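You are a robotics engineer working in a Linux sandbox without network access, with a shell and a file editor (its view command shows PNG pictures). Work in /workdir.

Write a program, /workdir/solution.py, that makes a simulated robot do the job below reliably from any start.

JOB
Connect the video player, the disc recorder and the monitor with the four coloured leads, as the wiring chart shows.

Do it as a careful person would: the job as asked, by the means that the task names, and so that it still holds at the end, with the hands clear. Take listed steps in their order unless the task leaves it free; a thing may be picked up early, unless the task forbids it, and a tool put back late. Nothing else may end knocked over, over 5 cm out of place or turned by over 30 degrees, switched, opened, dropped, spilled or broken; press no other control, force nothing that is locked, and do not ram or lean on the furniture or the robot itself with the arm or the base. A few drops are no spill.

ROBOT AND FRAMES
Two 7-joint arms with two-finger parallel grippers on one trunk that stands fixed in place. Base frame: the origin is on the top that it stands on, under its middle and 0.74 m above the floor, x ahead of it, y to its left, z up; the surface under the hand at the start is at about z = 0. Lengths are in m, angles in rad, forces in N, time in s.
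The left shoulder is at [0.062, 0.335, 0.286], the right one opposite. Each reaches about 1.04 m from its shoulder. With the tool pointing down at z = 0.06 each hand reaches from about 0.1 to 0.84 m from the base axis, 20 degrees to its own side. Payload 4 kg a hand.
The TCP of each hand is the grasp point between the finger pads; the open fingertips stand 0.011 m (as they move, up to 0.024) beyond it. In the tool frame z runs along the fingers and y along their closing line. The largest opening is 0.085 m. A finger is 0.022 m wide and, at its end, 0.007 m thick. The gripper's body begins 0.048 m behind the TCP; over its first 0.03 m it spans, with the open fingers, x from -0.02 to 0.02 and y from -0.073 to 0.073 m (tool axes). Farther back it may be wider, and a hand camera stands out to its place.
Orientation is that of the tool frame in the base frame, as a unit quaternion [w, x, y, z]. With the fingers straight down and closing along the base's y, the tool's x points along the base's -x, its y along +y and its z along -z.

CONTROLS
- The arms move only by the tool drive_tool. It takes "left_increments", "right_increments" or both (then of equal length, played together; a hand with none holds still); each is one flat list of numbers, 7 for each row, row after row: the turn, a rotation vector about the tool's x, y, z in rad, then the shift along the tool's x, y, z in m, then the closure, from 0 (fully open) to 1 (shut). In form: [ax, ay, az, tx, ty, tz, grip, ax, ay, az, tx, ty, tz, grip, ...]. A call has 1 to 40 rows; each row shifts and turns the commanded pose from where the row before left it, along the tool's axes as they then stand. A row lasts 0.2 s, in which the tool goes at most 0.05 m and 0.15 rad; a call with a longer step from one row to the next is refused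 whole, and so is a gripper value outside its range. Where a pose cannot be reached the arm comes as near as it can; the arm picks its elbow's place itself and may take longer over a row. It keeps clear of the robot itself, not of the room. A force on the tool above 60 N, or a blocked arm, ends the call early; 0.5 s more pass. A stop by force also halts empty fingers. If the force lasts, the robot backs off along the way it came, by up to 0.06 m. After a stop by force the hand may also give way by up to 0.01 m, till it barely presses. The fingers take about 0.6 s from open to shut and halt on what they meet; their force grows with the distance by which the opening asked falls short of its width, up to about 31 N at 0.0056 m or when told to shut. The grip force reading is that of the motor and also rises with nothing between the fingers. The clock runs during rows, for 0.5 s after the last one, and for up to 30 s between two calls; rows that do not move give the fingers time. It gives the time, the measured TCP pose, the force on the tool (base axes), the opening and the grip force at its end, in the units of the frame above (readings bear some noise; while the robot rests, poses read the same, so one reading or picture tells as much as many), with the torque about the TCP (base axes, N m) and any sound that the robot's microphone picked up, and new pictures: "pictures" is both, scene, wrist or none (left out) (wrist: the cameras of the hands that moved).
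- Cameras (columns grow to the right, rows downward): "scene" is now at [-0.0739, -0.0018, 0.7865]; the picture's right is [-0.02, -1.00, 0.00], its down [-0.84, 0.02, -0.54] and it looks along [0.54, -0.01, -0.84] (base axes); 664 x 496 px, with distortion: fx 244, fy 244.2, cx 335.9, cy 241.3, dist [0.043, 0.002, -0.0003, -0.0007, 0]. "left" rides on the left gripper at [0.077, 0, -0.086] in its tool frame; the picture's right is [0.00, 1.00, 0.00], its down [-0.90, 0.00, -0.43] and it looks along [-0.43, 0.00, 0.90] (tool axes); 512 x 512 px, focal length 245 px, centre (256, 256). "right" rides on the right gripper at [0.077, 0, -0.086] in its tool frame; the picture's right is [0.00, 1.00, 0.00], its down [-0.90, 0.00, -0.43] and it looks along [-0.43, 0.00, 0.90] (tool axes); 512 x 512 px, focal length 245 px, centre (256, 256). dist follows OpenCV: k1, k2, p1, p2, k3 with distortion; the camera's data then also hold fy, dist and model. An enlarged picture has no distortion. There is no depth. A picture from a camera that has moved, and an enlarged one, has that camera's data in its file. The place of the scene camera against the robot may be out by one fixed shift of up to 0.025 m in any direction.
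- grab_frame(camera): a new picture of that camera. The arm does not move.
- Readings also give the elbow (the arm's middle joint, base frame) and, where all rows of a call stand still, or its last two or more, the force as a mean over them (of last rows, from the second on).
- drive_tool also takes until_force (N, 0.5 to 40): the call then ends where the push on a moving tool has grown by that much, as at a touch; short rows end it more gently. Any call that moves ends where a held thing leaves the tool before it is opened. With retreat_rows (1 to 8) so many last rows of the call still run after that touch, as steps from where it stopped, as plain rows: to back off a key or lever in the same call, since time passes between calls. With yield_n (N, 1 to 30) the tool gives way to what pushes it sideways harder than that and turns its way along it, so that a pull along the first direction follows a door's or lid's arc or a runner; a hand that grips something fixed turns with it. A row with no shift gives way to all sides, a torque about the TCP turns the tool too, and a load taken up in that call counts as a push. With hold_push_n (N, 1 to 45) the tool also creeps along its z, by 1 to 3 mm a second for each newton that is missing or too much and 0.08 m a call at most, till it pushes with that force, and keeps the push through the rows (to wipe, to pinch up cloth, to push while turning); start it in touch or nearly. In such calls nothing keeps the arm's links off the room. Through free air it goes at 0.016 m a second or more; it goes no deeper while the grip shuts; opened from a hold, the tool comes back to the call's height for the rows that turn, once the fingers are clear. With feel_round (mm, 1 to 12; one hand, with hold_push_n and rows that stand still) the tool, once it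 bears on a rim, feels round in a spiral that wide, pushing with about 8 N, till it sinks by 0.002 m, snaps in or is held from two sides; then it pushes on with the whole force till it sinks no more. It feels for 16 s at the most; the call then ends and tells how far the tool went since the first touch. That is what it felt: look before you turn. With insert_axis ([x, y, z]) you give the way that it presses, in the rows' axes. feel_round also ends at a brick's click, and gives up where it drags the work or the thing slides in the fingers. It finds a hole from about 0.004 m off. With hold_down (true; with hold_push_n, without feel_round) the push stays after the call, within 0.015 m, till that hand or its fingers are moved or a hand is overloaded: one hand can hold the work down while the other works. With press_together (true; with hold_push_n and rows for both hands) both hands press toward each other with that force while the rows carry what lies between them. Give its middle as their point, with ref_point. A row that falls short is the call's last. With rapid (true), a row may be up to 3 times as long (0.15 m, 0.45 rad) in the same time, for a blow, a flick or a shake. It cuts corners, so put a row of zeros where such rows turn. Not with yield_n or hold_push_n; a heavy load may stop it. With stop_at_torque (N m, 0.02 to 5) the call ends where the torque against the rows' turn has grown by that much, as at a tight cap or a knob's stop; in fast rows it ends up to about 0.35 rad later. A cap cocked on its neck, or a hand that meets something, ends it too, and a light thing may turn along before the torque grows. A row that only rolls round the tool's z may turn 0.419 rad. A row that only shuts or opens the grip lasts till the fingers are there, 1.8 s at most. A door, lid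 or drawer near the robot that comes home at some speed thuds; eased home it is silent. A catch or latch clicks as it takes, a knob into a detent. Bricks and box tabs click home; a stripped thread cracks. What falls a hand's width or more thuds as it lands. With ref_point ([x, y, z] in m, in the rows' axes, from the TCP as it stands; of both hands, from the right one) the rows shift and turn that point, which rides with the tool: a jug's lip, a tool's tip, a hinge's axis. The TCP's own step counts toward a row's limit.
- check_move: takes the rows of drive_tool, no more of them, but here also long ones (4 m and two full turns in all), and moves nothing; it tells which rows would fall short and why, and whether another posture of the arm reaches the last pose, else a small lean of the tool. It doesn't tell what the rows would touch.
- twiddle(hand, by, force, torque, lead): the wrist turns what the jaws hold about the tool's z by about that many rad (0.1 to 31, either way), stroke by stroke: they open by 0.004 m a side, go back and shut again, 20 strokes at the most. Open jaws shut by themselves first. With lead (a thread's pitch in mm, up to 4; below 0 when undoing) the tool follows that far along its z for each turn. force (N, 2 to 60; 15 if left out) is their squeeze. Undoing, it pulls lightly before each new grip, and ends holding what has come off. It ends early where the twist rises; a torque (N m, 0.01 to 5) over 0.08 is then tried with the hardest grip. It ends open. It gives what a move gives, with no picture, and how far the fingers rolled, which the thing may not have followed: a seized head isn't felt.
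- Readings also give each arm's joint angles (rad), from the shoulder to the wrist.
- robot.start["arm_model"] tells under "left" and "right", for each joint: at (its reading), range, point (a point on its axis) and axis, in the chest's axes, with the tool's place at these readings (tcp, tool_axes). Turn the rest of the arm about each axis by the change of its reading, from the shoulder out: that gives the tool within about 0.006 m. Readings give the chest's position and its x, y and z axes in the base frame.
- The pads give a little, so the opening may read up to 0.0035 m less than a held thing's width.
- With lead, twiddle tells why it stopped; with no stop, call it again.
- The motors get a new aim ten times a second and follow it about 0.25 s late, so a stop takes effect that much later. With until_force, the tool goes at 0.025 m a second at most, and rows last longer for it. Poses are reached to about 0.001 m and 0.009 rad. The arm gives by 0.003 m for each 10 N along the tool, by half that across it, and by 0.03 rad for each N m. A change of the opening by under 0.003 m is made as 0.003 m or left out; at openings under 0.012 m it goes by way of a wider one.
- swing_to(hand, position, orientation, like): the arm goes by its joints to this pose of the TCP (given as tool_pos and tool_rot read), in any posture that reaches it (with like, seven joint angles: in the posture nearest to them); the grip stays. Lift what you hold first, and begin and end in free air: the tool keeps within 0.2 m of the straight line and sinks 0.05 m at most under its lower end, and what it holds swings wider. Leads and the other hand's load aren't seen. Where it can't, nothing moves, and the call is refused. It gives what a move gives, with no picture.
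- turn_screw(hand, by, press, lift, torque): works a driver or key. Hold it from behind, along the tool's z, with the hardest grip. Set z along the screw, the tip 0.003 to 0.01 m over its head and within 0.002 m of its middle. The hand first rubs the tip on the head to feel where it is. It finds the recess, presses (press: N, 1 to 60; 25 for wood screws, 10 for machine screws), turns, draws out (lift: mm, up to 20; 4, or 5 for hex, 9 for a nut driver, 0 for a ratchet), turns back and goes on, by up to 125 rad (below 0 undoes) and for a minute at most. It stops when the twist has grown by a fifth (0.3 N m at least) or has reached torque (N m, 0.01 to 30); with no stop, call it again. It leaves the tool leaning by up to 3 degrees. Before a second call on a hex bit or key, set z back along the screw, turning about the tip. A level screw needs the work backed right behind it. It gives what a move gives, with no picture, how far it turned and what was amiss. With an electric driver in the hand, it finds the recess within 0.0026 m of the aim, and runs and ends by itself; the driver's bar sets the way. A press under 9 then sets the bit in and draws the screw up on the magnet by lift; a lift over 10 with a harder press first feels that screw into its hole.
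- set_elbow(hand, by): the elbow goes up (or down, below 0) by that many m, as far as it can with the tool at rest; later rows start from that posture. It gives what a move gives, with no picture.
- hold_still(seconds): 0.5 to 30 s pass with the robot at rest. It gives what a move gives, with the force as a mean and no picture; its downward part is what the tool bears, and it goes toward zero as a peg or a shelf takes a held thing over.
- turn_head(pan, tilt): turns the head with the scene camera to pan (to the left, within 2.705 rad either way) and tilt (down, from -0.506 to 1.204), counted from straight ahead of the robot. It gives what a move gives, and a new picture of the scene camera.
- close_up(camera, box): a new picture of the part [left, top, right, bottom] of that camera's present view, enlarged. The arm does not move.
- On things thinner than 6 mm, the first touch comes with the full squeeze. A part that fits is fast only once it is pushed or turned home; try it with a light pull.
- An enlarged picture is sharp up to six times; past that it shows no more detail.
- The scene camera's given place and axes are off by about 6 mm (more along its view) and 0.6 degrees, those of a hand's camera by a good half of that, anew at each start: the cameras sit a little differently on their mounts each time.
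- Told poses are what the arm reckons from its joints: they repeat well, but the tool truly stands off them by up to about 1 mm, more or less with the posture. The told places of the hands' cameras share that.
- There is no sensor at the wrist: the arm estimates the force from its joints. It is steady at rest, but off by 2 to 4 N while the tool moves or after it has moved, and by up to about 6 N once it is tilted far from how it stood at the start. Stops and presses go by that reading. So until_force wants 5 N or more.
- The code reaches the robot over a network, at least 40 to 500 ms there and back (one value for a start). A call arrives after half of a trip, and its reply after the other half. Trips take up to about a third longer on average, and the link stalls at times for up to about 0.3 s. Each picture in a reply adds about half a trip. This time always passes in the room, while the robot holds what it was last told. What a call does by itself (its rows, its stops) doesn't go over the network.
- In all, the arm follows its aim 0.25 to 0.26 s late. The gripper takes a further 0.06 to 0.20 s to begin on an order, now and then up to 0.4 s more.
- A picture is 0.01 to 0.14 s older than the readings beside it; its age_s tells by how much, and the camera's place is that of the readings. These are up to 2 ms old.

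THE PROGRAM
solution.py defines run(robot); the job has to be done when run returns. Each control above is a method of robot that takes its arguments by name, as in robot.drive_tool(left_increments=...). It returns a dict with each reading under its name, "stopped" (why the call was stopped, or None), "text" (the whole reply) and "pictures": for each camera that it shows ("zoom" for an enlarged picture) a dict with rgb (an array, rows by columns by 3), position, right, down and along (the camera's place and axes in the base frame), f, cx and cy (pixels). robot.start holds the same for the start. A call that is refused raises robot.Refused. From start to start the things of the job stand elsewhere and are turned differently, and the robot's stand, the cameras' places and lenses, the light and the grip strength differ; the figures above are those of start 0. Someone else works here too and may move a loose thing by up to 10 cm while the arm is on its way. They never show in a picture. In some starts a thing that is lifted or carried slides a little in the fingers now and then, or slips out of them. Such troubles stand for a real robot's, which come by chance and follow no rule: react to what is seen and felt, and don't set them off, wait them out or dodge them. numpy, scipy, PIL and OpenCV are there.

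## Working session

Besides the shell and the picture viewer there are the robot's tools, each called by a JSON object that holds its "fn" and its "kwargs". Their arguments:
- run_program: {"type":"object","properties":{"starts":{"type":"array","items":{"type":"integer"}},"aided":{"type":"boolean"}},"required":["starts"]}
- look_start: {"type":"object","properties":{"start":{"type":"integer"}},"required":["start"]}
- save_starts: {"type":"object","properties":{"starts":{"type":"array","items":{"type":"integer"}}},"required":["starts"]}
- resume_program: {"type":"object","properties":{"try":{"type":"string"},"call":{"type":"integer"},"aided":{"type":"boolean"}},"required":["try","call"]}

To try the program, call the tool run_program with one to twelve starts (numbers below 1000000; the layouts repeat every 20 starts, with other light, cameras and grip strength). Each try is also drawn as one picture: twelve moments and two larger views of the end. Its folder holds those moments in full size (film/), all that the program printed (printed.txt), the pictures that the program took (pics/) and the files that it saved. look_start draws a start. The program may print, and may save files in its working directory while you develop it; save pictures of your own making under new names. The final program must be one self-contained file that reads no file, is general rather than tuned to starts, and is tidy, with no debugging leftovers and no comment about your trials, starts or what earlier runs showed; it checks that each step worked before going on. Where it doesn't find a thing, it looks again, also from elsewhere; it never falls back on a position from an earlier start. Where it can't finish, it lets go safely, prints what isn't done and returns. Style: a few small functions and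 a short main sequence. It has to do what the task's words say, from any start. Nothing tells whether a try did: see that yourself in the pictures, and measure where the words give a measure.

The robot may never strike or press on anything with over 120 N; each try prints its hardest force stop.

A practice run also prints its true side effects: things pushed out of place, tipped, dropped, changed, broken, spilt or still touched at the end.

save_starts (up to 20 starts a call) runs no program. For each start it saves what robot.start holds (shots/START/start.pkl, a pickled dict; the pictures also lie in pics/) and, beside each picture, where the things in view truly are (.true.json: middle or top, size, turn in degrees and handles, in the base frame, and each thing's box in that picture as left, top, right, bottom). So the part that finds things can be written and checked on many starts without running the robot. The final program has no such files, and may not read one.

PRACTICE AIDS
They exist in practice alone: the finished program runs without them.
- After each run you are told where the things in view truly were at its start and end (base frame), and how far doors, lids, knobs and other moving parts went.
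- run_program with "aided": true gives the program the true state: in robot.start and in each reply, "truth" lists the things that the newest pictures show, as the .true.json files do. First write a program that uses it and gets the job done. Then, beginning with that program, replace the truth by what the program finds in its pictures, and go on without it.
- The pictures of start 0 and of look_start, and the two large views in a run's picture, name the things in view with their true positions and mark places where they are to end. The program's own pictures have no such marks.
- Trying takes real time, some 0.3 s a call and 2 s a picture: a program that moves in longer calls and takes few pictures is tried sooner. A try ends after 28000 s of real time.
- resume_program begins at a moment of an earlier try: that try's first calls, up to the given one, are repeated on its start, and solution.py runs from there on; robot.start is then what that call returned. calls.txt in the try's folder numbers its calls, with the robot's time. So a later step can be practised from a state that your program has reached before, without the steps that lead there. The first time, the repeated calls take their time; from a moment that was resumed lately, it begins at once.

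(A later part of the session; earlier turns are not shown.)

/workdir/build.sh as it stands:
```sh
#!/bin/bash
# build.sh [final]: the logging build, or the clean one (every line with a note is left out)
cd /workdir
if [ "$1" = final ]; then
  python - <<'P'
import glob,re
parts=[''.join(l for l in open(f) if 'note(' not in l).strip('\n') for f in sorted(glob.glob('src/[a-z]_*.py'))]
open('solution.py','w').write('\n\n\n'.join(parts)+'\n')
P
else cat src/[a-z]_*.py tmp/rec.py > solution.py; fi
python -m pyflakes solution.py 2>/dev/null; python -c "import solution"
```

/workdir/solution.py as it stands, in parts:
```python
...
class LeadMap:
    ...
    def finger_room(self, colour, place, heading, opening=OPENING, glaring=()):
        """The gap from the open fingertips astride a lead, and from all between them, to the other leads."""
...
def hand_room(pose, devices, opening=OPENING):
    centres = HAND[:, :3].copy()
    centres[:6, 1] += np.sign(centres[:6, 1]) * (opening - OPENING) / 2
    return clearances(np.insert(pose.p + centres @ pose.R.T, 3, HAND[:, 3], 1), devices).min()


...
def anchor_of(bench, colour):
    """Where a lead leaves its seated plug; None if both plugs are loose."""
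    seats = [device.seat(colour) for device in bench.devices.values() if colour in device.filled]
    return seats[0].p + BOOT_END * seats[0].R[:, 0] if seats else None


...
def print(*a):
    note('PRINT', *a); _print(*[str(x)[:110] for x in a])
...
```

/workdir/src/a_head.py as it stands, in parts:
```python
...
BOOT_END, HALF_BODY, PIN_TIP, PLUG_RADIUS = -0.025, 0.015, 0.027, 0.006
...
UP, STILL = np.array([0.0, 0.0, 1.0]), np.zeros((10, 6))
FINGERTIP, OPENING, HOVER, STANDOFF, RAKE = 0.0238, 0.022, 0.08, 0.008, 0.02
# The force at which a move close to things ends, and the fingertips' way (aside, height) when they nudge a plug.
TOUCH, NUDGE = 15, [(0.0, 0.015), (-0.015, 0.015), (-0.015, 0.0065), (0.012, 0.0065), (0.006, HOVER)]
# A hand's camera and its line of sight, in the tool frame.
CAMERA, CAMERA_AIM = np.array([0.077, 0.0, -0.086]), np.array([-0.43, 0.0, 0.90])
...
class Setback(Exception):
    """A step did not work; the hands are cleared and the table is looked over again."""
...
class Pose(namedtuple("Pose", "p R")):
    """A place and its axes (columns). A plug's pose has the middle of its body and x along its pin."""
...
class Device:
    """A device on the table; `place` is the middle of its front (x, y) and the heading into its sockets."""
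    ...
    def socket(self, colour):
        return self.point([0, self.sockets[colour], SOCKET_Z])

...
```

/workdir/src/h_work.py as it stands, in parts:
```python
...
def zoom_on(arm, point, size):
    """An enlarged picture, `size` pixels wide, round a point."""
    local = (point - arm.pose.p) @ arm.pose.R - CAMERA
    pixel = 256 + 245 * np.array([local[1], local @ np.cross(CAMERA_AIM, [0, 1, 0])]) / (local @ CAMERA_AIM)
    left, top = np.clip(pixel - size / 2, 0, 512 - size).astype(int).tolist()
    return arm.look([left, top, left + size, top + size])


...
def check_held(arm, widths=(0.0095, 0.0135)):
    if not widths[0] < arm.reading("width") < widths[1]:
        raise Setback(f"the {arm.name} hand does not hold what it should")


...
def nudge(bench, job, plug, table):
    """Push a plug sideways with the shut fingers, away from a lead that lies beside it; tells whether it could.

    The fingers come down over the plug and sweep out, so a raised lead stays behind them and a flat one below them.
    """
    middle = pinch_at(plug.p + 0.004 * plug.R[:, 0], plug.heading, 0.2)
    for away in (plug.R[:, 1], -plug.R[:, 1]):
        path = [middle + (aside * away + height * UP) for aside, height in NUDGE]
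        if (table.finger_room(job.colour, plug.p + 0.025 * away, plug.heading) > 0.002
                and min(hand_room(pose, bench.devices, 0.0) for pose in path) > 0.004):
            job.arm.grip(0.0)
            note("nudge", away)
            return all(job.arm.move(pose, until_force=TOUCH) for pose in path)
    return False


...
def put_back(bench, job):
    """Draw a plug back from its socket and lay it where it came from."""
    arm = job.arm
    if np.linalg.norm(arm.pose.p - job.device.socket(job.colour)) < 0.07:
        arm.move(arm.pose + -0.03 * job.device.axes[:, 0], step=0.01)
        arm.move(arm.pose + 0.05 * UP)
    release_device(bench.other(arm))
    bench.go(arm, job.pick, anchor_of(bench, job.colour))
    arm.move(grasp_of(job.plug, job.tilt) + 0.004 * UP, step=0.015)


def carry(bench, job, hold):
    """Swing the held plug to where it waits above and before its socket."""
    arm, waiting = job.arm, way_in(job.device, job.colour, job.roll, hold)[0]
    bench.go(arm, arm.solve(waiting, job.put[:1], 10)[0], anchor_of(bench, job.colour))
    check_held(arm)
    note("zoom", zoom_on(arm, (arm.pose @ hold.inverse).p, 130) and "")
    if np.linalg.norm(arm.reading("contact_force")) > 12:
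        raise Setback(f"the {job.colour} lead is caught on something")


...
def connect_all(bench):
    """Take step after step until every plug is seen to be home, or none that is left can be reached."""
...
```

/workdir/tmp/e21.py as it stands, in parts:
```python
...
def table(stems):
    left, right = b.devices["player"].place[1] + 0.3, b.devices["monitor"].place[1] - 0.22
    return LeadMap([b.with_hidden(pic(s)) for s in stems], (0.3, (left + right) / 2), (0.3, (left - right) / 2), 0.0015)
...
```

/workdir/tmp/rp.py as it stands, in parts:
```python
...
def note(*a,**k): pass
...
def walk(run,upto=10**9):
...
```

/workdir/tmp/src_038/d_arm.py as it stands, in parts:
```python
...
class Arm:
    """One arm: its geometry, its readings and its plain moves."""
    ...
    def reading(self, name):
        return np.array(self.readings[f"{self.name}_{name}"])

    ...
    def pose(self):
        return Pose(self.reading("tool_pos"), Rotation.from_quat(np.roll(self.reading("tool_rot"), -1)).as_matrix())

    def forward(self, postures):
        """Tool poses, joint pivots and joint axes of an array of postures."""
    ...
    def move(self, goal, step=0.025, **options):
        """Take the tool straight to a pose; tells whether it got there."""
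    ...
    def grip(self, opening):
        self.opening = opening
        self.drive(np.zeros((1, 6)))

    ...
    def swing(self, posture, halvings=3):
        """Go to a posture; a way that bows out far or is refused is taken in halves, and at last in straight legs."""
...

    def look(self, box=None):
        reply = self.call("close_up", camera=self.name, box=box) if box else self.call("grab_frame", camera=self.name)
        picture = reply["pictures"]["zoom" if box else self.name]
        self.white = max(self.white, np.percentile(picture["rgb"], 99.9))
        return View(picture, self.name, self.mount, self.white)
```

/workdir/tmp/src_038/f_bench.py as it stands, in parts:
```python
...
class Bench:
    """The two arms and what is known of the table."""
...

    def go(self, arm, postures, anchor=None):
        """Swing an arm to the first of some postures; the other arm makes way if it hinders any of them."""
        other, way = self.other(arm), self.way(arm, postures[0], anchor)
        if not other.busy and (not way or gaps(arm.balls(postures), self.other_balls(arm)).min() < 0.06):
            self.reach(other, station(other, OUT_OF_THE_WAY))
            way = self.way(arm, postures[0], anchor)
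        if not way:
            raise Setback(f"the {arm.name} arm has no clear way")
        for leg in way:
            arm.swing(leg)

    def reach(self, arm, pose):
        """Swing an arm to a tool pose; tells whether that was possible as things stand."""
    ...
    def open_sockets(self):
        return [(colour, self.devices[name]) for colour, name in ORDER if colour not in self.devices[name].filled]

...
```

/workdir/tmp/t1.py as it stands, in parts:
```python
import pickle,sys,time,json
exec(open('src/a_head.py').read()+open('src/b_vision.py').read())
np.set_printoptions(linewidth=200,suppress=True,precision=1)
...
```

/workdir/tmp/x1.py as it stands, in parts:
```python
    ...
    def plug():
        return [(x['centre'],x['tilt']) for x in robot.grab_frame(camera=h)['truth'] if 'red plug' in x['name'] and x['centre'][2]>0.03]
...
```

```bash
cd /workdir && cp -r src tmp/src_041 && python - <<'E'
def sub(p,old,new):
    s=open(p).read(); assert s.count(old)==1,(p,old,s.count(old)); open(p,'w').write(s.replace(old,new))
sub('src/d_arm.py','''    def look(self, box=None):''','''    def creep(self, posture):
        """Go to a posture slowly, in short straight legs that end as soon as a held lead is caught."""
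        for stage in np.linspace(self.joints, posture, 2 + int(np.abs(posture - self.joints).max() / 0.35))[1:]:
            places, axes = self.forward(stage[None])[0]
            self.move(Pose(places[0], axes[0]), until_force=10)
            note("creep", np.abs(self.joints - stage).max(), np.linalg.norm(self.pose.p - places[0]), self.reading("contact_force"))
            if self.readings["stopped"] or np.linalg.norm(self.reading("contact_force")) > 12:
                raise Setback(f"the lead in the {self.name} hand is caught on something")
            if np.abs(self.joints - stage).max() > 0.1:
                self.swing(stage)

    def look(self, box=None):''')
sub('src/f_bench.py','''    def go(self, arm, postures, anchor=None):
        """Swing an arm to the first of some postures; the other arm makes way if it hinders any of them."""''','''    def go(self, arm, postures, anchor=None, gait=Arm.swing):
        """Take an arm to the first of some postures; the other arm makes way if it hinders any of them."""''')
sub('src/f_bench.py','''        for leg in way:
            arm.swing(leg)

    def reach''','''        for leg in way:
            gait(arm, leg)

    def reach''')
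H='src/h_work.py'
sub(H,'''    """Swing the held plug to where it waits above and before its socket."""''','''    """Carry the held plug to where it waits above and before its socket."""''')
sub(H,'''anchor_of(bench, job.colour))
    check_held(arm)
    note("zoom", zoom_on(arm, (arm.pose @ hold.inverse).p, 130) and "")
    if np.linalg.norm(arm.reading("contact_force")) > 12:
        raise Setback(f"the {job.colour} lead is caught on something")
''','''anchor_of(bench, job.colour), Arm.creep)
    check_held(arm)
    note("zoom", zoom_on(arm, (arm.pose @ hold.inverse).p, 130) and "")
''')
sub(H,'''    for away in (plug.R[:, 1], -plug.R[:, 1]):
        path = [middle + (aside * away + height * UP) for aside, height in NUDGE]
        if (table.finger_room(job.colour, plug.p + 0.025 * away, plug.heading) > 0.002
                and min(hand_room(pose, bench.devices, 0.0) for pose in path) > 0.004):
            job.arm.grip(0.0)
            note("nudge", away)
''','''    for distance, away in product((0.025, 0.016), (plug.R[:, 1], -plug.R[:, 1])):
        end = distance - PLUG_RADIUS - 0.007
        stages = [(0.0, 0.015), (-0.015, 0.015), (-0.015, 0.0065), (end, 0.0065), (end - 0.006, HOVER)]
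        path = [middle + (aside * away + height * UP) for aside, height in stages]
        if (table.finger_room(job.colour, plug.p + distance * away, plug.heading) > 0.001
                and min(hand_room(pose, bench.devices, 0.0) for pose in path) > 0.004):
            job.arm.grip(0.0)
            note("nudge", away, distance)
''')
sub('src/a_head.py','''# The force at which a move close to things ends, and the fingertips' way (aside, height) when they nudge a plug.
TOUCH, NUDGE = 15, [(0.0, 0.015), (-0.015, 0.015), (-0.015, 0.0065), (0.012, 0.0065), (0.006, HOVER)]
''','''# The force at which a move close to things ends.
TOUCH = 15
''')
E
cat > tmp/mkresume.py <<'E'
"""mkresume.py RUN call: append a footer that goes on from that moment with the bench as it was known then"""
exec(open('tmp/rp.py').read())
run,n=sys.argv[1],int(sys.argv[2])
for b,name,kw,r in walk(run,n): pass
open('solution.py','a').write(f'''

def _run(robot):
    bench = Bench(robot)
    for name, (place, filled) in { {k:(d.place.tolist(),sorted(d.filled)) for k,d in b.devices.items()} }.items():
        bench.devices[name] = Device(name, place); bench.devices[name].filled = set(filled)
    for arm, mount in zip(bench.arms, {[a.mount.tolist() for a in b.arms]}): arm.mount[:] = mount
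    connect_all(bench)
    print("open:", [(c, d.name) for c, d in bench.open_sockets()])
''')
E
bash build.sh; python tmp/mkresume.py 041_start246 228; tail -8 solution.py | cut -c1-200
```

```text
def _run(robot):
    bench = Bench(robot)
    for name, (place, filled) in {'monitor': ([0.468, -0.336, -0.0203], ['blue']), 'player': ([0.472, 0.268, -0.0382], ['red', 'white', 'yellow']), 'recorder': ([0.459, -0.0775, 0.0063], ['blue', 'red
        bench.devices[name] = Device(name, place); bench.devices[name].filled = set(filled)
    for arm, mount in zip(bench.arms, [[-0.00020663689399068067, -0.0046828866532381466, -0.005087007982151995, 0.006363056712113618, -0.0003368585183557641, -0.0009158730381075152], [-0.0002903945458
    connect_all(bench)
    print("open:", [(c, d.name) for c, d in bench.open_sockets()])
```

{"fn": "resume_program", "kwargs": {"try": "041_start246", "call": 228}}

```text
start 246: the program ran to its end; ended at 671 s after 121 calls; force stops 0; side effects: none; picture: runs/042_start246/film.png
truly, at the start (base frame, m): yellow lead middle [0.355, 0.061, 0.003]; yellow plug middle [0.391, 0.281, 0.006], turned -9.0 degrees; yellow plug middle [0.32, -0.16, 0.006], turned 174.0 degrees; white lead middle [0.4, 0.104, 0.003]; white plug middle [0.437, 0.324, 0.006], turned -10.0 degrees; white plug middle [0.358, -0.115, 0.006], turned 169.0 degrees; red lead middle [0.299, -0.003, 0.003]; red plug middle [0.317, 0.219, 0.006], turned -2.0 degrees; red plug middle [0.272, -0.225, 0.006], turned 173.0 degrees; blue lead middle [0.268, -0.026, 0.003]; blue plug middle [0.207, 0.188, 0.006], turned 16.0 degrees; blue plug middle [0.327, -0.24, 0.006], turned -162.0 degrees; video player middle [0.582, 0.263, 0.05], turned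 -92.0 degrees; disc recorder middle [0.569, -0.078, 0.055], turned -90.0 degrees; video monitor middle [0.578, -0.338, 0.117], turned -91.0 degrees
truly, at the end (base frame, m): yellow lead middle [0.344, 0.117, 0.024]; yellow plug middle [0.459, 0.228, 0.042], turned 86.0 degrees; yellow plug middle [0.447, 0.027, 0.042], turned -84.0 degrees; white lead middle [0.342, 0.08, 0.021]; white plug middle [0.457, 0.178, 0.042], turned -90.0 degrees; white plug middle [0.447, -0.023, 0.042], turned 98.0 degrees; red lead middle [0.35, 0.041, 0.025]; red plug middle [0.454, 0.128, 0.042], turned 44.0 degrees; red plug middle [0.447, -0.073, 0.042], turned -94.0 degrees; blue lead middle [0.375, -0.136, 0.031]; blue plug middle [0.447, -0.138, 0.042], turned -90.0 degrees; blue plug middle [0.457, -0.265, 0.042], turned -93.0 degrees; video monitor middle [0.578, -0.338, 0.117], turned -91.0 degrees; video player middle [0.582, 0.263, 0.05], turned -92.0 degrees
Setback: the lead in the right hand is caught on something
Setback: there is no room for the fingers at the yellow plug
Setback: the yellow lead cannot be taken alone here
open: []
```

```bash
cd /workdir && grep "creep\|drive_tool\|PRINT\| drag \|nudge" runs/042_start246/notes.txt | cut -c1-130; bash build.sh
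```

```text
  10 t=469.8 creep 0.111 0.0014 [1.000 -0.300 -0.300]
  12 t=473.7 creep 0.105 0.0008 [-0.100 -4.500 -1.600]
  14 t=476.6    [drive_tool] stopped in row 3 (right hand): the force on the tool changed by as much as was asked; the commanded p
  14 t=476.6 creep 0.240 0.0553 [0.600 -5.100 -2.900]
  18 t=483.3 PRINT Setback: the lead in the right hand is caught on something
  33 t=508.3 nudge [-0.995 0.102 -0.0000] 0.0250
  39 t=518.7 after nudge 
  40 t=519.9 PRINT Setback: there is no room for the fingers at the yellow plug
  52 t=537.2 drag yellow left -0.901 plug [0.310 -0.130] -114 at [0.320 -0.104] 75 0.150 [-0.0900 0.0600] 0.700
  55 t=551.1 PRINT Setback: the yellow lead cannot be taken alone here
  67 t=570.4 drag yellow right -0.960 plug [0.310 -0.130] -114 at [0.348 -0.0220] -90 0.150 [-0.0600 0.0600] 0.0000
  92 t=622.5 creep 0.111 0.0006 [-1.600 -1.800 -2.100]
  94 t=625.7 creep 0.0940 0.0009 [-1.400 0.500 -0.600]
  95 t=628.1 creep 0.195 0.0006 [-2.200 0.700 0.200]
 121 t=671.3 PRINT open: []
```

{"fn": "run_program", "kwargs": {"starts": [273,293,269,266,267,280,202,203,204,208,210,212]}}

```text
start 273: the program ran to its end; ended at 1169 s after 508 calls; force stops 0; side effects: none; picture: runs/043_start273/film.png
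truly, at the start (base frame, m): yellow lead middle [0.302, 0.054, 0.003]; yellow plug middle [0.292, 0.277, 0.006], turned 3.0 degrees; yellow plug middle [0.307, -0.169, 0.006], turned -179.0 degrees; white lead middle [0.253, 0.059, 0.003]; white plug middle [0.237, 0.281, 0.006], turned 4.0 degrees; white plug middle [0.266, -0.164, 0.006], turned -177.0 degrees; red lead middle [0.155, -0.004, 0.003]; red plug middle [0.118, 0.216, 0.006], turned 11.0 degrees; red plug middle [0.189, -0.224, 0.006], turned -172.0 degrees; blue lead middle [0.14, -0.211, 0.003]; blue plug middle [0.158, 0.011, 0.006], turned -174.0 degrees; blue plug middle [0.119, -0.433, 0.006], turned 172.0 degrees; video monitor middle [0.426, -0.453, 0.117], turned -96.0 degrees; video player middle [0.459, 0.177, 0.05], turned -82.0 degrees; leaflet middle [0.734, -0.1, 0.133], turned 90.0 degrees; disc recorder middle [0.468, -0.18, 0.055], turned -90.0 degrees
truly, at the end (base frame, m): yellow lead middle [0.236, 0.006, 0.02]; yellow plug middle [0.344, 0.12, 0.042], turned -79.0 degrees; yellow plug middle [0.346, -0.076, 0.042], turned -94.0 degrees; white lead middle [0.236, -0.033, 0.022]; white plug middle [0.352, 0.07, 0.042], turned -80.0 degrees; white plug middle [0.346, -0.126, 0.042], turned -93.0 degrees; red lead middle [0.246, -0.098, 0.025]; red plug middle [0.359, 0.021, 0.042], turned -61.0 degrees; red plug middle [0.346, -0.176, 0.042], turned -101.0 degrees; blue lead middle [0.219, -0.318, 0.019]; blue plug middle [0.346, -0.241, 0.042], turned 88.0 degrees; blue plug middle [0.312, -0.37, 0.042], turned 84.0 degrees; video monitor middle [0.426, -0.453, 0.117], turned -96.0 degrees; video player middle [0.459, 0.177, 0.05], turned -82.0 degrees; disc recorder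 middle [0.468, -0.18, 0.055], turned -90.0 degrees
Setback: there is no room for the fingers at the blue plug
Setback: there is no room for the fingers at the blue plug
Setback: there is no room for the fingers at the blue plug
Setback: there is no room for the fingers at the blue plug
Setback: there is no room for the fingers at the blue plug

start 293: the program ran to its end; ended at 977 s after 477 calls; force stops 0; side effects: none; picture: runs/043_start293/film.png
truly, at the start (base frame, m): yellow lead middle [0.302, 0.054, 0.003]; yellow plug middle [0.292, 0.277, 0.006], turned 3.0 degrees; yellow plug middle [0.307, -0.169, 0.006], turned -179.0 degrees; white lead middle [0.253, 0.059, 0.003]; white plug middle [0.237, 0.281, 0.006], turned 4.0 degrees; white plug middle [0.266, -0.164, 0.006], turned -177.0 degrees; red lead middle [0.155, -0.004, 0.003]; red plug middle [0.118, 0.216, 0.006], turned 11.0 degrees; red plug middle [0.189, -0.224, 0.006], turned -172.0 degrees; blue lead middle [0.14, -0.211, 0.003]; blue plug middle [0.158, 0.011, 0.006], turned -174.0 degrees; blue plug middle [0.119, -0.433, 0.006], turned 172.0 degrees; video player middle [0.459, 0.177, 0.05], turned -82.0 degrees; video monitor middle [0.426, -0.453, 0.117], turned -96.0 degrees; leaflet middle [0.734, -0.1, 0.133], turned 90.0 degrees; disc recorder middle [0.468, -0.18, 0.055], turned -90.0 degrees
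truly, at the end (base frame, m): yellow lead middle [0.234, 0.006, 0.022]; yellow plug middle [0.344, 0.12, 0.042], turned -79.0 degrees; yellow plug middle [0.346, -0.076, 0.042], turned -91.0 degrees; white lead middle [0.236, -0.032, 0.022]; white plug middle [0.352, 0.07, 0.042], turned -79.0 degrees; white plug middle [0.346, -0.126, 0.042], turned -96.0 degrees; red lead middle [0.243, -0.075, 0.021]; red plug middle [0.359, 0.021, 0.042], turned -83.0 degrees; red plug middle [0.346, -0.176, 0.042], turned 92.0 degrees; blue lead middle [0.226, -0.263, 0.021]; blue plug middle [0.346, -0.241, 0.042], turned -88.0 degrees; blue plug middle [0.312, -0.37, 0.042], turned 87.0 degrees; video monitor middle [0.426, -0.453, 0.117], turned -96.0 degrees; disc recorder middle [0.468, -0.18, 0.055], turned -90.0 degrees; video player middle [0.459, 0.177, 0.05], turned -82.0 degrees
Setback: the fingers did not get down to the table
Setback: the fingers did not get down to the table
Setback: there is no room for the fingers at the blue plug
Setback: there is no room for the fingers at the blue plug
Setback: the left hand does not hold what it should

start 269: the program ran to its end; ended at 706 s after 328 calls; force stops 0; side effects: none; picture: runs/043_start269/film.png
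truly, at the start (base frame, m): yellow lead middle [0.365, 0.193, 0.003]; yellow plug middle [0.386, 0.415, 0.006], turned -5.0 degrees; yellow plug middle [0.341, -0.028, 0.006], turned 174.0 degrees; white lead middle [0.289, 0.211, 0.003]; white plug middle [0.288, 0.434, 0.006], turned 0.0 degrees; white plug middle [0.286, -0.012, 0.006], turned 179.0 degrees; red lead middle [0.168, 0.047, 0.003]; red plug middle [0.208, 0.265, 0.006], turned -6.0 degrees; red plug middle [0.121, -0.171, 0.006], turned 168.0 degrees; blue lead middle [0.165, 0.174, 0.003]; blue plug middle [0.146, 0.395, 0.006], turned 5.0 degrees; blue plug middle [0.184, -0.048, 0.006], turned -172.0 degrees; disc recorder middle [0.526, 0.017, 0.055], turned -92.0 degrees; video monitor middle [0.509, -0.257, 0.117], turned -98.0 degrees
truly, at the end (base frame, m): yellow lead middle [0.3, 0.229, 0.021]; yellow plug middle [0.413, 0.33, 0.042], turned -70.0 degrees; yellow plug middle [0.407, 0.125, 0.042], turned 121.0 degrees; white lead middle [0.299, 0.18, 0.022]; white plug middle [0.413, 0.28, 0.042], turned 87.0 degrees; white plug middle [0.405, 0.075, 0.042], turned -97.0 degrees; red lead middle [0.308, 0.1, 0.026]; red plug middle [0.413, 0.23, 0.042], turned -89.0 degrees; red plug middle [0.404, 0.025, 0.042], turned -93.0 degrees; blue lead middle [0.295, -0.074, 0.022]; blue plug middle [0.402, -0.04, 0.042], turned 89.0 degrees; blue plug middle [0.399, -0.17, 0.042], turned 81.0 degrees; video monitor middle [0.51, -0.257, 0.117], turned -98.0 degrees; video player middle [0.535, 0.37, 0.05], turned -90.0 degrees
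Setback: the right hand does not hold what it should
Setback: there is no room for the fingers at the blue plug

start 266: the program ran to its end; ended at 654 s after 343 calls; force stops 0; side effects: none; picture: runs/043_start266/film.png
truly, at the start (base frame, m): yellow lead middle [0.355, 0.061, 0.003]; yellow plug middle [0.391, 0.281, 0.006], turned -9.0 degrees; yellow plug middle [0.32, -0.16, 0.006], turned 174.0 degrees; white lead middle [0.4, 0.104, 0.003]; white plug middle [0.437, 0.323, 0.006], turned -10.0 degrees; white plug middle [0.358, -0.116, 0.006], turned 169.0 degrees; red lead middle [0.299, -0.003, 0.003]; red plug middle [0.317, 0.219, 0.006], turned -2.0 degrees; red plug middle [0.272, -0.225, 0.006], turned 173.0 degrees; blue lead middle [0.268, -0.026, 0.003]; blue plug middle [0.207, 0.188, 0.006], turned 16.0 degrees; blue plug middle [0.327, -0.24, 0.006], turned -162.0 degrees; video player middle [0.582, 0.263, 0.05], turned -92.0 degrees; disc recorder middle [0.569, -0.078, 0.055], turned -90.0 degrees; video monitor middle [0.578, -0.338, 0.117], turned -91.0 degrees
truly, at the end (base frame, m): yellow lead middle [0.371, 0.091, 0.02]; yellow plug middle [0.459, 0.227, 0.042], turned 87.0 degrees; yellow plug middle [0.447, 0.027, 0.042], turned 89.0 degrees; white lead middle [0.342, 0.082, 0.02]; white plug middle [0.458, 0.177, 0.042], turned 84.0 degrees; white plug middle [0.447, -0.023, 0.042], turned -90.0 degrees; red lead middle [0.362, 0.046, 0.023]; red plug middle [0.456, 0.128, 0.042], turned -63.0 degrees; red plug middle [0.447, -0.073, 0.042], turned -91.0 degrees; blue lead middle [0.39, -0.128, 0.037]; blue plug middle [0.447, -0.138, 0.042], turned -91.0 degrees; blue plug middle [0.457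, -0.265, 0.042], turned -93.0 degrees; video monitor middle [0.578, -0.338, 0.117], turned -91.0 degrees; video player middle [0.583, 0.263, 0.05], turned -92.0 degrees
Setback: the right hand does not hold what it should
Setback: the lead in the right hand is caught on something
Setback: there is no room for the fingers at the yellow plug

start 267: the program ran to its end; ended at 947 s after 455 calls; force stops 0; side effects: none; picture: runs/043_start267/film.png
truly, at the start (base frame, m): yellow lead middle [0.369, 0.057, 0.003]; yellow plug middle [0.356, 0.28, 0.006], turned 3.0 degrees; yellow plug middle [0.377, -0.165, 0.006], turned -178.0 degrees; white lead middle [0.416, 0.173, 0.003]; white plug middle [0.404, 0.396, 0.006], turned 3.0 degrees; white plug middle [0.424, -0.05, 0.006], turned -178.0 degrees; red lead middle [0.319, -0.055, 0.003]; red plug middle [0.296, 0.166, 0.006], turned 7.0 degrees; red plug middle [0.339, -0.278, 0.006], turned -175.0 degrees; blue lead middle [0.174, -0.041, 0.003]; blue plug middle [0.221, 0.177, 0.006], turned -12.0 degrees; blue plug middle [0.124, -0.258, 0.006], turned 167.0 degrees; video player middle [0.557, 0.264, 0.05], turned -88.0 degrees; disc recorder middle [0.577, -0.075, 0.055], turned -87.0 degrees; video monitor middle [0.578, -0.35, 0.117], turned -92.0 degrees
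truly, at the end (base frame, m): yellow lead middle [0.337, 0.101, 0.022]; yellow plug middle [0.437, 0.22, 0.042], turned 89.0 degrees; yellow plug middle [0.452, 0.025, 0.042], turned -133.0 degrees; white lead middle [0.341, 0.081, 0.023]; white plug middle [0.439, 0.17, 0.042], turned -84.0 degrees; white plug middle [0.447, -0.025, 0.041], turned -92.0 degrees; red lead middle [0.343, 0.006, 0.021]; red plug middle [0.44, 0.12, 0.042], turned -78.0 degrees; red plug middle [0.456, -0.075, 0.042], turned -88.0 degrees; blue lead middle [0.366, -0.165, 0.02]; blue plug middle [0.458, -0.14, 0.042], turned -84.0 degrees; blue plug middle [0.461, -0.273, 0.042], turned 88.0 degrees; video monitor middle [0.579, -0.349, 0.117], turned -93.0 degrees; video player middle [0.558, 0.264, 0.05], turned -88.0 degrees
Setback: there is no room for the fingers at the white plug
Setback: the white lead cannot be carried that way
Setback: there is no room for the fingers at the white plug
Setback: the white plug did not click into the recorder
Setback: the white lead cannot be taken alone here
Not done: the white plug is not in the recorder.

start 280: the program ran to its end; ended at 668 s after 344 calls; force stops 0; side effects: none; picture: runs/043_start280/film.png
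truly, at the start (base frame, m): yellow lead middle [0.397, 0.128, 0.003]; yellow plug middle [0.379, 0.35, 0.006], turned 5.0 degrees; yellow plug middle [0.427, -0.092, 0.006], turned -169.0 degrees; white lead middle [0.407, -0.052, 0.004]; white plug middle [0.433, 0.152, 0.006], turned -162.0 degrees; white plug middle [0.356, -0.264, 0.006], turned 1.0 degrees; red lead middle [0.369, -0.023, 0.003]; red plug middle [0.372, 0.196, 0.006], turned -16.0 degrees; red plug middle [0.414, -0.24, 0.006], turned -169.0 degrees; blue lead middle [0.24, -0.124, 0.003]; blue plug middle [0.215, 0.098, 0.006], turned 7.0 degrees; blue plug middle [0.261, -0.346, 0.006], turned -175.0 degrees; video player middle [0.585, 0.27, 0.05], turned -90.0 degrees; video monitor middle [0.585, -0.344, 0.117], turned -89.0 degrees; disc recorder middle [0.585, -0.075, 0.055], turned -90.0 degrees
truly, at the end (base frame, m): yellow lead middle [0.377, 0.109, 0.023]; yellow plug middle [0.463, 0.23, 0.042], turned 90.0 degrees; yellow plug middle [0.463, 0.03, 0.042], turned 91.0 degrees; white lead middle [0.382, 0.039, 0.019]; white plug middle [0.463, 0.18, 0.042], turned 90.0 degrees; white plug middle [0.463, -0.02, 0.042], turned 49.0 degrees; red lead middle [0.355, 0.02, 0.019]; red plug middle [0.463, 0.13, 0.042], turned -90.0 degrees; red plug middle [0.463, -0.07, 0.042], turned -94.0 degrees; blue lead middle [0.373, -0.155, 0.023]; blue plug middle [0.463, -0.135, 0.042], turned -89.0 degrees; blue plug middle [0.462, -0.275, 0.042], turned -93.0 degrees; video monitor middle [0.585, -0.344, 0.117], turned -89.0 degrees; video player middle [0.585, 0.27, 0.05], turned -90.0 degrees
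Setback: there is no room for the fingers at the yellow plug
Setback: there is no room for the fingers at the red plug

start 202: the program ran to its end; ended at 674 s after 312 calls; force stops 0; side effects: none; picture: runs/043_start202/film.png
truly, at the start (base frame, m): yellow lead middle [0.408, 0.133, 0.003]; yellow plug middle [0.382, 0.354, 0.006], turned 7.0 degrees; yellow plug middle [0.429, -0.089, 0.006], turned -174.0 degrees; white lead middle [0.337, 0.056, 0.003]; white plug middle [0.365, 0.278, 0.006], turned -7.0 degrees; white plug middle [0.305, -0.164, 0.006], turned 172.0 degrees; red lead middle [0.275, -0.046, 0.003]; red plug middle [0.311, 0.174, 0.006], turned -9.0 degrees; red plug middle [0.236, -0.266, 0.006], turned 169.0 degrees; blue lead middle [0.215, -0.058, 0.003]; blue plug middle [0.244, 0.163, 0.006], turned -7.0 degrees; blue plug middle [0.182, -0.279, 0.006], turned 171.0 degrees; video monitor middle [0.527, -0.384, 0.117], turned -110.0 degrees; disc recorder middle [0.569, -0.08, 0.055], turned -88.0 degrees; video player middle [0.562, 0.28, 0.05], turned -84.0 degrees
truly, at the end (base frame, m): yellow lead middle [0.335, 0.12, 0.022]; yellow plug middle [0.444, 0.228, 0.042], turned 93.0 degrees; yellow plug middle [0.444, 0.021, 0.042], turned -89.0 degrees; white lead middle [0.338, 0.07, 0.02]; white plug middle [0.449, 0.178, 0.042], turned -81.0 degrees; white plug middle [0.446, -0.028, 0.042], turned -91.0 degrees; red lead middle [0.344, 0.005, 0.024]; red plug middle [0.454, 0.128, 0.042], turned -91.0 degrees; red plug middle [0.448, -0.079, 0.042], turned -90.0 degrees; blue lead middle [0.343, -0.159, 0.021]; blue plug middle [0.449, -0.143, 0.042], turned -88.0 degrees; blue plug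 middle [0.436, -0.276, 0.042], turned -128.0 degrees; video monitor middle [0.527, -0.384, 0.117], turned -110.0 degrees; video player middle [0.562, 0.28, 0.05], turned -84.0 degrees

start 203: the program ran to its end; ended at 627 s after 292 calls; force stops 0; side effects: none; picture: runs/043_start203/film.png
truly, at the start (base frame, m): yellow lead middle [0.381, 0.233, 0.003]; yellow plug middle [0.397, 0.456, 0.006], turned -4.0 degrees; yellow plug middle [0.36, 0.011, 0.006], turned 175.0 degrees; white lead middle [0.279, 0.052, 0.003]; white plug middle [0.249, 0.273, 0.006], turned 8.0 degrees; white plug middle [0.305, -0.169, 0.006], turned -173.0 degrees; red lead middle [0.25, 0.137, 0.003]; red plug middle [0.214, 0.357, 0.006], turned 10.0 degrees; red plug middle [0.282, -0.084, 0.006], turned -172.0 degrees; blue lead middle [0.183, 0.006, 0.003]; blue plug middle [0.182, 0.229, 0.006], turned 0.0 degrees; blue plug middle [0.18, -0.217, 0.006], turned 179.0 degrees; disc recorder middle [0.566, 0.025, 0.055], turned -88.0 degrees; video player middle [0.568, 0.372, 0.05], turned -83.0 degrees; video monitor middle [0.504, -0.25, 0.117], turned -98.0 degrees
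truly, at the end (base frame, m): yellow lead middle [0.335, 0.206, 0.024]; yellow plug middle [0.451, 0.318, 0.042], turned -83.0 degrees; yellow plug middle [0.441, 0.127, 0.042], turned -95.0 degrees; white lead middle [0.338, 0.162, 0.026]; white plug middle [0.457, 0.268, 0.042], turned -82.0 degrees; white plug middle [0.443, 0.077, 0.042], turned -95.0 degrees; red lead middle [0.342, 0.132, 0.027]; red plug middle [0.463, 0.219, 0.042], turned -82.0 degrees; red plug middle [0.445, 0.027, 0.042], turned -89.0 degrees; blue lead middle [0.305, -0.084, 0.022]; blue plug middle [0.447, -0.038, 0.042], turned -88.0 degrees; blue plug middle [0.395, -0.163, 0.042], turned -101.0 degrees; video monitor middle [0.505, -0.25, 0.117], turned -99.0 degrees; video player middle [0.568, 0.372, 0.05], turned -83.0 degrees

start 204: the program ran to its end; ended at 539 s after 267 calls; force stops 0; side effects: none; picture: runs/043_start204/film.png
truly, at the start (base frame, m): yellow lead middle [0.332, 0.111, 0.003]; yellow plug middle [0.274, 0.326, 0.006], turned 15.0 degrees; yellow plug middle [0.385, -0.105, 0.006], turned -166.0 degrees; white lead middle [0.248, 0.073, 0.003]; white plug middle [0.234, 0.296, 0.006], turned 4.0 degrees; white plug middle [0.257, -0.15, 0.006], turned -178.0 degrees; red lead middle [0.272, -0.001, 0.003]; red plug middle [0.263, 0.222, 0.006], turned 3.0 degrees; red plug middle [0.278, -0.224, 0.006], turned -179.0 degrees; blue lead middle [0.179, 0.05, 0.003]; blue plug middle [0.188, 0.273, 0.006], turned -2.0 degrees; blue plug middle [0.165, -0.173, 0.006], turned 176.0 degrees; disc recorder middle [0.535, -0.075, 0.055], turned -90.0 degrees; video player middle [0.522, 0.268, 0.05], turned -94.0 degrees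; video monitor middle [0.501, -0.349, 0.117], turned -100.0 degrees
truly, at the end (base frame, m): yellow lead middle [0.296, 0.133, 0.021]; yellow plug middle [0.398, 0.236, 0.042], turned 84.0 degrees; yellow plug middle [0.413, 0.03, 0.042], turned -91.0 degrees; white lead middle [0.294, 0.081, 0.022]; white plug middle [0.395, 0.186, 0.042], turned -91.0 degrees; white plug middle [0.413, -0.02, 0.042], turned -91.0 degrees; red lead middle [0.293, 0.031, 0.02]; red plug middle [0.391, 0.136, 0.042], turned 85.0 degrees; red plug middle [0.413, -0.07, 0.042], turned -96.0 degrees; blue lead middle [0.285, -0.188, 0.022]; blue plug middle [0.413, -0.135, 0.042], turned -93.0 degrees; blue plug middle [0.393, -0.26, 0.042], turned 88.0 degrees; video monitor middle [0.502, -0.349, 0.117], turned -100.0 degrees; video player middle [0.522, 0.268, 0.05], turned -94.0 degrees; disc recorder middle [0.535, -0.075, 0.055], turned -90.0 degrees

start 208: the program ran to its end; ended at 618 s after 309 calls; force stops 0; side effects: none; picture: runs/043_start208/film.png
truly, at the start (base frame, m): yellow lead middle [0.373, 0.23, 0.003]; yellow plug middle [0.351, 0.452, 0.006], turned 6.0 degrees; yellow plug middle [0.389, 0.008, 0.006], turned -176.0 degrees; white lead middle [0.235, 0.047, 0.004]; white plug middle [0.269, 0.267, 0.006], turned -5.0 degrees; white plug middle [0.195, -0.172, 0.006], turned 170.0 degrees; red lead middle [0.247, 0.117, 0.003]; red plug middle [0.245, 0.34, 0.006], turned 1.0 degrees; red plug middle [0.25, -0.106, 0.006], turned 179.0 degrees; blue lead middle [0.151, 0.053, 0.003]; blue plug middle [0.188, 0.273, 0.006], turned -9.0 degrees; blue plug middle [0.111, -0.166, 0.006], turned 169.0 degrees; disc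 recorder middle [0.53, -0.028, 0.055], turned -92.0 degrees; video player middle [0.539, 0.311, 0.05], turned -90.0 degrees; video monitor middle [0.463, -0.323, 0.117], turned -114.0 degrees; leaflet middle [0.784, 0.05, 0.133], turned 90.0 degrees
truly, at the end (base frame, m): yellow lead middle [0.303, 0.179, 0.02]; yellow plug middle [0.417, 0.271, 0.042], turned 88.0 degrees; yellow plug middle [0.412, 0.081, 0.042], turned -99.0 degrees; white lead middle [0.308, 0.106, 0.022]; white plug middle [0.417, 0.221, 0.042], turned 87.0 degrees; white plug middle [0.41, 0.031, 0.042], turned -93.0 degrees; red lead middle [0.3, 0.079, 0.022]; red plug middle [0.418, 0.171, 0.042], turned -84.0 degrees; red plug middle [0.408, -0.019, 0.042], turned -93.0 degrees; blue lead middle [0.315, -0.073, 0.029]; blue plug middle [0.406, -0.084, 0.042], turned -90.0 degrees; blue plug middle [0.382, -0.21, 0.042], turned 69.0 degrees; video monitor middle [0.465, -0.324, 0.117], turned -114.0 degrees; video player middle [0.539, 0.311, 0.05], turned -90.0 degrees

start 210: the program ran to its end; ended at 687 s after 332 calls; force stops 0; side effects: none; picture: runs/043_start210/film.png
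truly, at the start (base frame, m): yellow lead middle [0.391, 0.114, 0.003]; yellow plug middle [0.37, 0.336, 0.006], turned 4.0 degrees; yellow plug middle [0.41, -0.108, 0.006], turned -175.0 degrees; white lead middle [0.401, 0.006, 0.003]; white plug middle [0.425, 0.227, 0.006], turned -6.0 degrees; white plug middle [0.372, -0.216, 0.006], turned 172.0 degrees; red lead middle [0.26, 0.054, 0.003]; red plug middle [0.223, 0.274, 0.006], turned 10.0 degrees; red plug middle [0.293, -0.166, 0.006], turned -172.0 degrees; blue lead middle [0.193, -0.16, 0.003]; blue plug middle [0.189, 0.062, 0.006], turned 1.0 degrees; blue plug middle [0.193, -0.384, 0.006], turned 180.0 degrees; disc recorder middle [0.567, -0.083, 0.055], turned -89.0 degrees; video monitor middle [0.571, -0.352, 0.117], turned -96.0 degrees; video player middle [0.587, 0.266, 0.05], turned -89.0 degrees
truly, at the end (base frame, m): yellow lead middle [0.346, 0.128, 0.019]; yellow plug middle [0.466, 0.224, 0.042], turned 91.0 degrees; yellow plug middle [0.444, 0.02, 0.042], turned 93.0 degrees; white lead middle [0.352, 0.089, 0.022]; white plug middle [0.467, 0.174, 0.042], turned -85.0 degrees; white plug middle [0.444, -0.031, 0.042], turned -91.0 degrees; red lead middle [0.347, 0.025, 0.022]; red plug middle [0.467, 0.124, 0.042], turned 89.0 degrees; red plug middle [0.445, -0.08, 0.042], turned -96.0 degrees; blue lead middle [0.334, -0.211, 0.022]; blue plug middle [0.447, -0.145, 0.042], turned -88.0 degrees; blue plug middle [0.457, -0.27, 0.042], turned -99.0 degrees; video monitor middle [0.571, -0.352, 0.117], turned -96.0 degrees; video player middle [0.587, 0.266, 0.05], turned -89.0 degrees
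Setback: the red plug did not click into the player

start 212: the program ran to its end; ended at 509 s after 260 calls; force stops 0; side effects: none; picture: runs/043_start212/film.png
truly, at the start (base frame, m): yellow lead middle [0.38, 0.093, 0.003]; yellow plug middle [0.363, 0.316, 0.006], turned 4.0 degrees; yellow plug middle [0.392, -0.129, 0.006], turned -176.0 degrees; white lead middle [0.31, -0.004, 0.003]; white plug middle [0.341, 0.214, 0.006], turned -1.0 degrees; white plug middle [0.278, -0.223, 0.006], turned 173.0 degrees; red lead middle [0.344, 0.014, 0.003]; red plug middle [0.286, 0.229, 0.006], turned 7.0 degrees; red plug middle [0.402, -0.201, 0.006], turned -164.0 degrees; blue lead middle [0.193, -0.074, 0.003]; blue plug middle [0.221, 0.147, 0.006], turned -7.0 degrees; blue plug middle [0.161, -0.295, 0.006], turned 171.0 degrees; video player middle [0.559, 0.275, 0.05], turned -91.0 degrees; disc recorder middle [0.585, -0.075, 0.055], turned -90.0 degrees; video monitor middle [0.583, -0.354, 0.117], turned -90.0 degrees
truly, at the end (base frame, m): yellow lead middle [0.34, 0.127, 0.022]; yellow plug middle [0.436, 0.237, 0.042], turned 87.0 degrees; yellow plug middle [0.463, 0.03, 0.042], turned -88.0 degrees; white lead middle [0.341, 0.075, 0.02]; white plug middle [0.435, 0.187, 0.042], turned 83.0 degrees; white plug middle [0.463, -0.02, 0.042], turned -92.0 degrees; red lead middle [0.342, 0.043, 0.021]; red plug middle [0.434, 0.138, 0.042], turned 88.0 degrees; red plug middle [0.463, -0.07, 0.042], turned -103.0 degrees; blue lead middle [0.346, -0.211, 0.021]; blue plug middle [0.463, -0.135, 0.042], turned 107.0 degrees; blue plug middle [0.461, -0.285, 0.042], turned -93.0 degrees; video monitor middle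 [0.583, -0.354, 0.117], turned -90.0 degrees; video player middle [0.559, 0.275, 0.05], turned -91.0 degrees
```

```bash
cd /workdir; ls; ls runs | tail -30; wc -l src/*; cat build.sh
```

```text
build.sh
pics
runs
shots
solution.py
src
start0
tmp
038_start226
038_start227
038_start247
039_start201
040_start201
041_start205
041_start211
041_start217
041_start221
041_start229
041_start231
041_start233
041_start240
041_start246
041_start249
041_start253
041_start260
042_start246
043_start202
043_start203
043_start204
043_start208
043_start210
043_start212
043_start266
043_start267
043_start269
043_start273
043_start280
043_start293
  142 src/a_head.py
  164 src/b_vision.py
  170 src/c_leads.py
  128 src/d_arm.py
   93 src/e_plan.py
  196 src/f_bench.py
  226 src/g_choose.py
  326 src/h_work.py
 1445 total
#!/bin/bash
# build.sh [final]: the logging build, or the clean one (every line with a note is left out)
cd /workdir
if [ "$1" = final ]; then
  python - <<'P'
import glob,re
parts=[''.join(l for l in open(f) if 'note(' not in l).strip('\n') for f in sorted(glob.glob('src/[a-z]_*.py'))]
open('solution.py','w').write('\n\n\n'.join(parts)+'\n')
P
else cat src/[a-z]_*.py tmp/rec.py > solution.py; fi
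python -m pyflakes solution.py 2>/dev/null; python -c "import solution"
```

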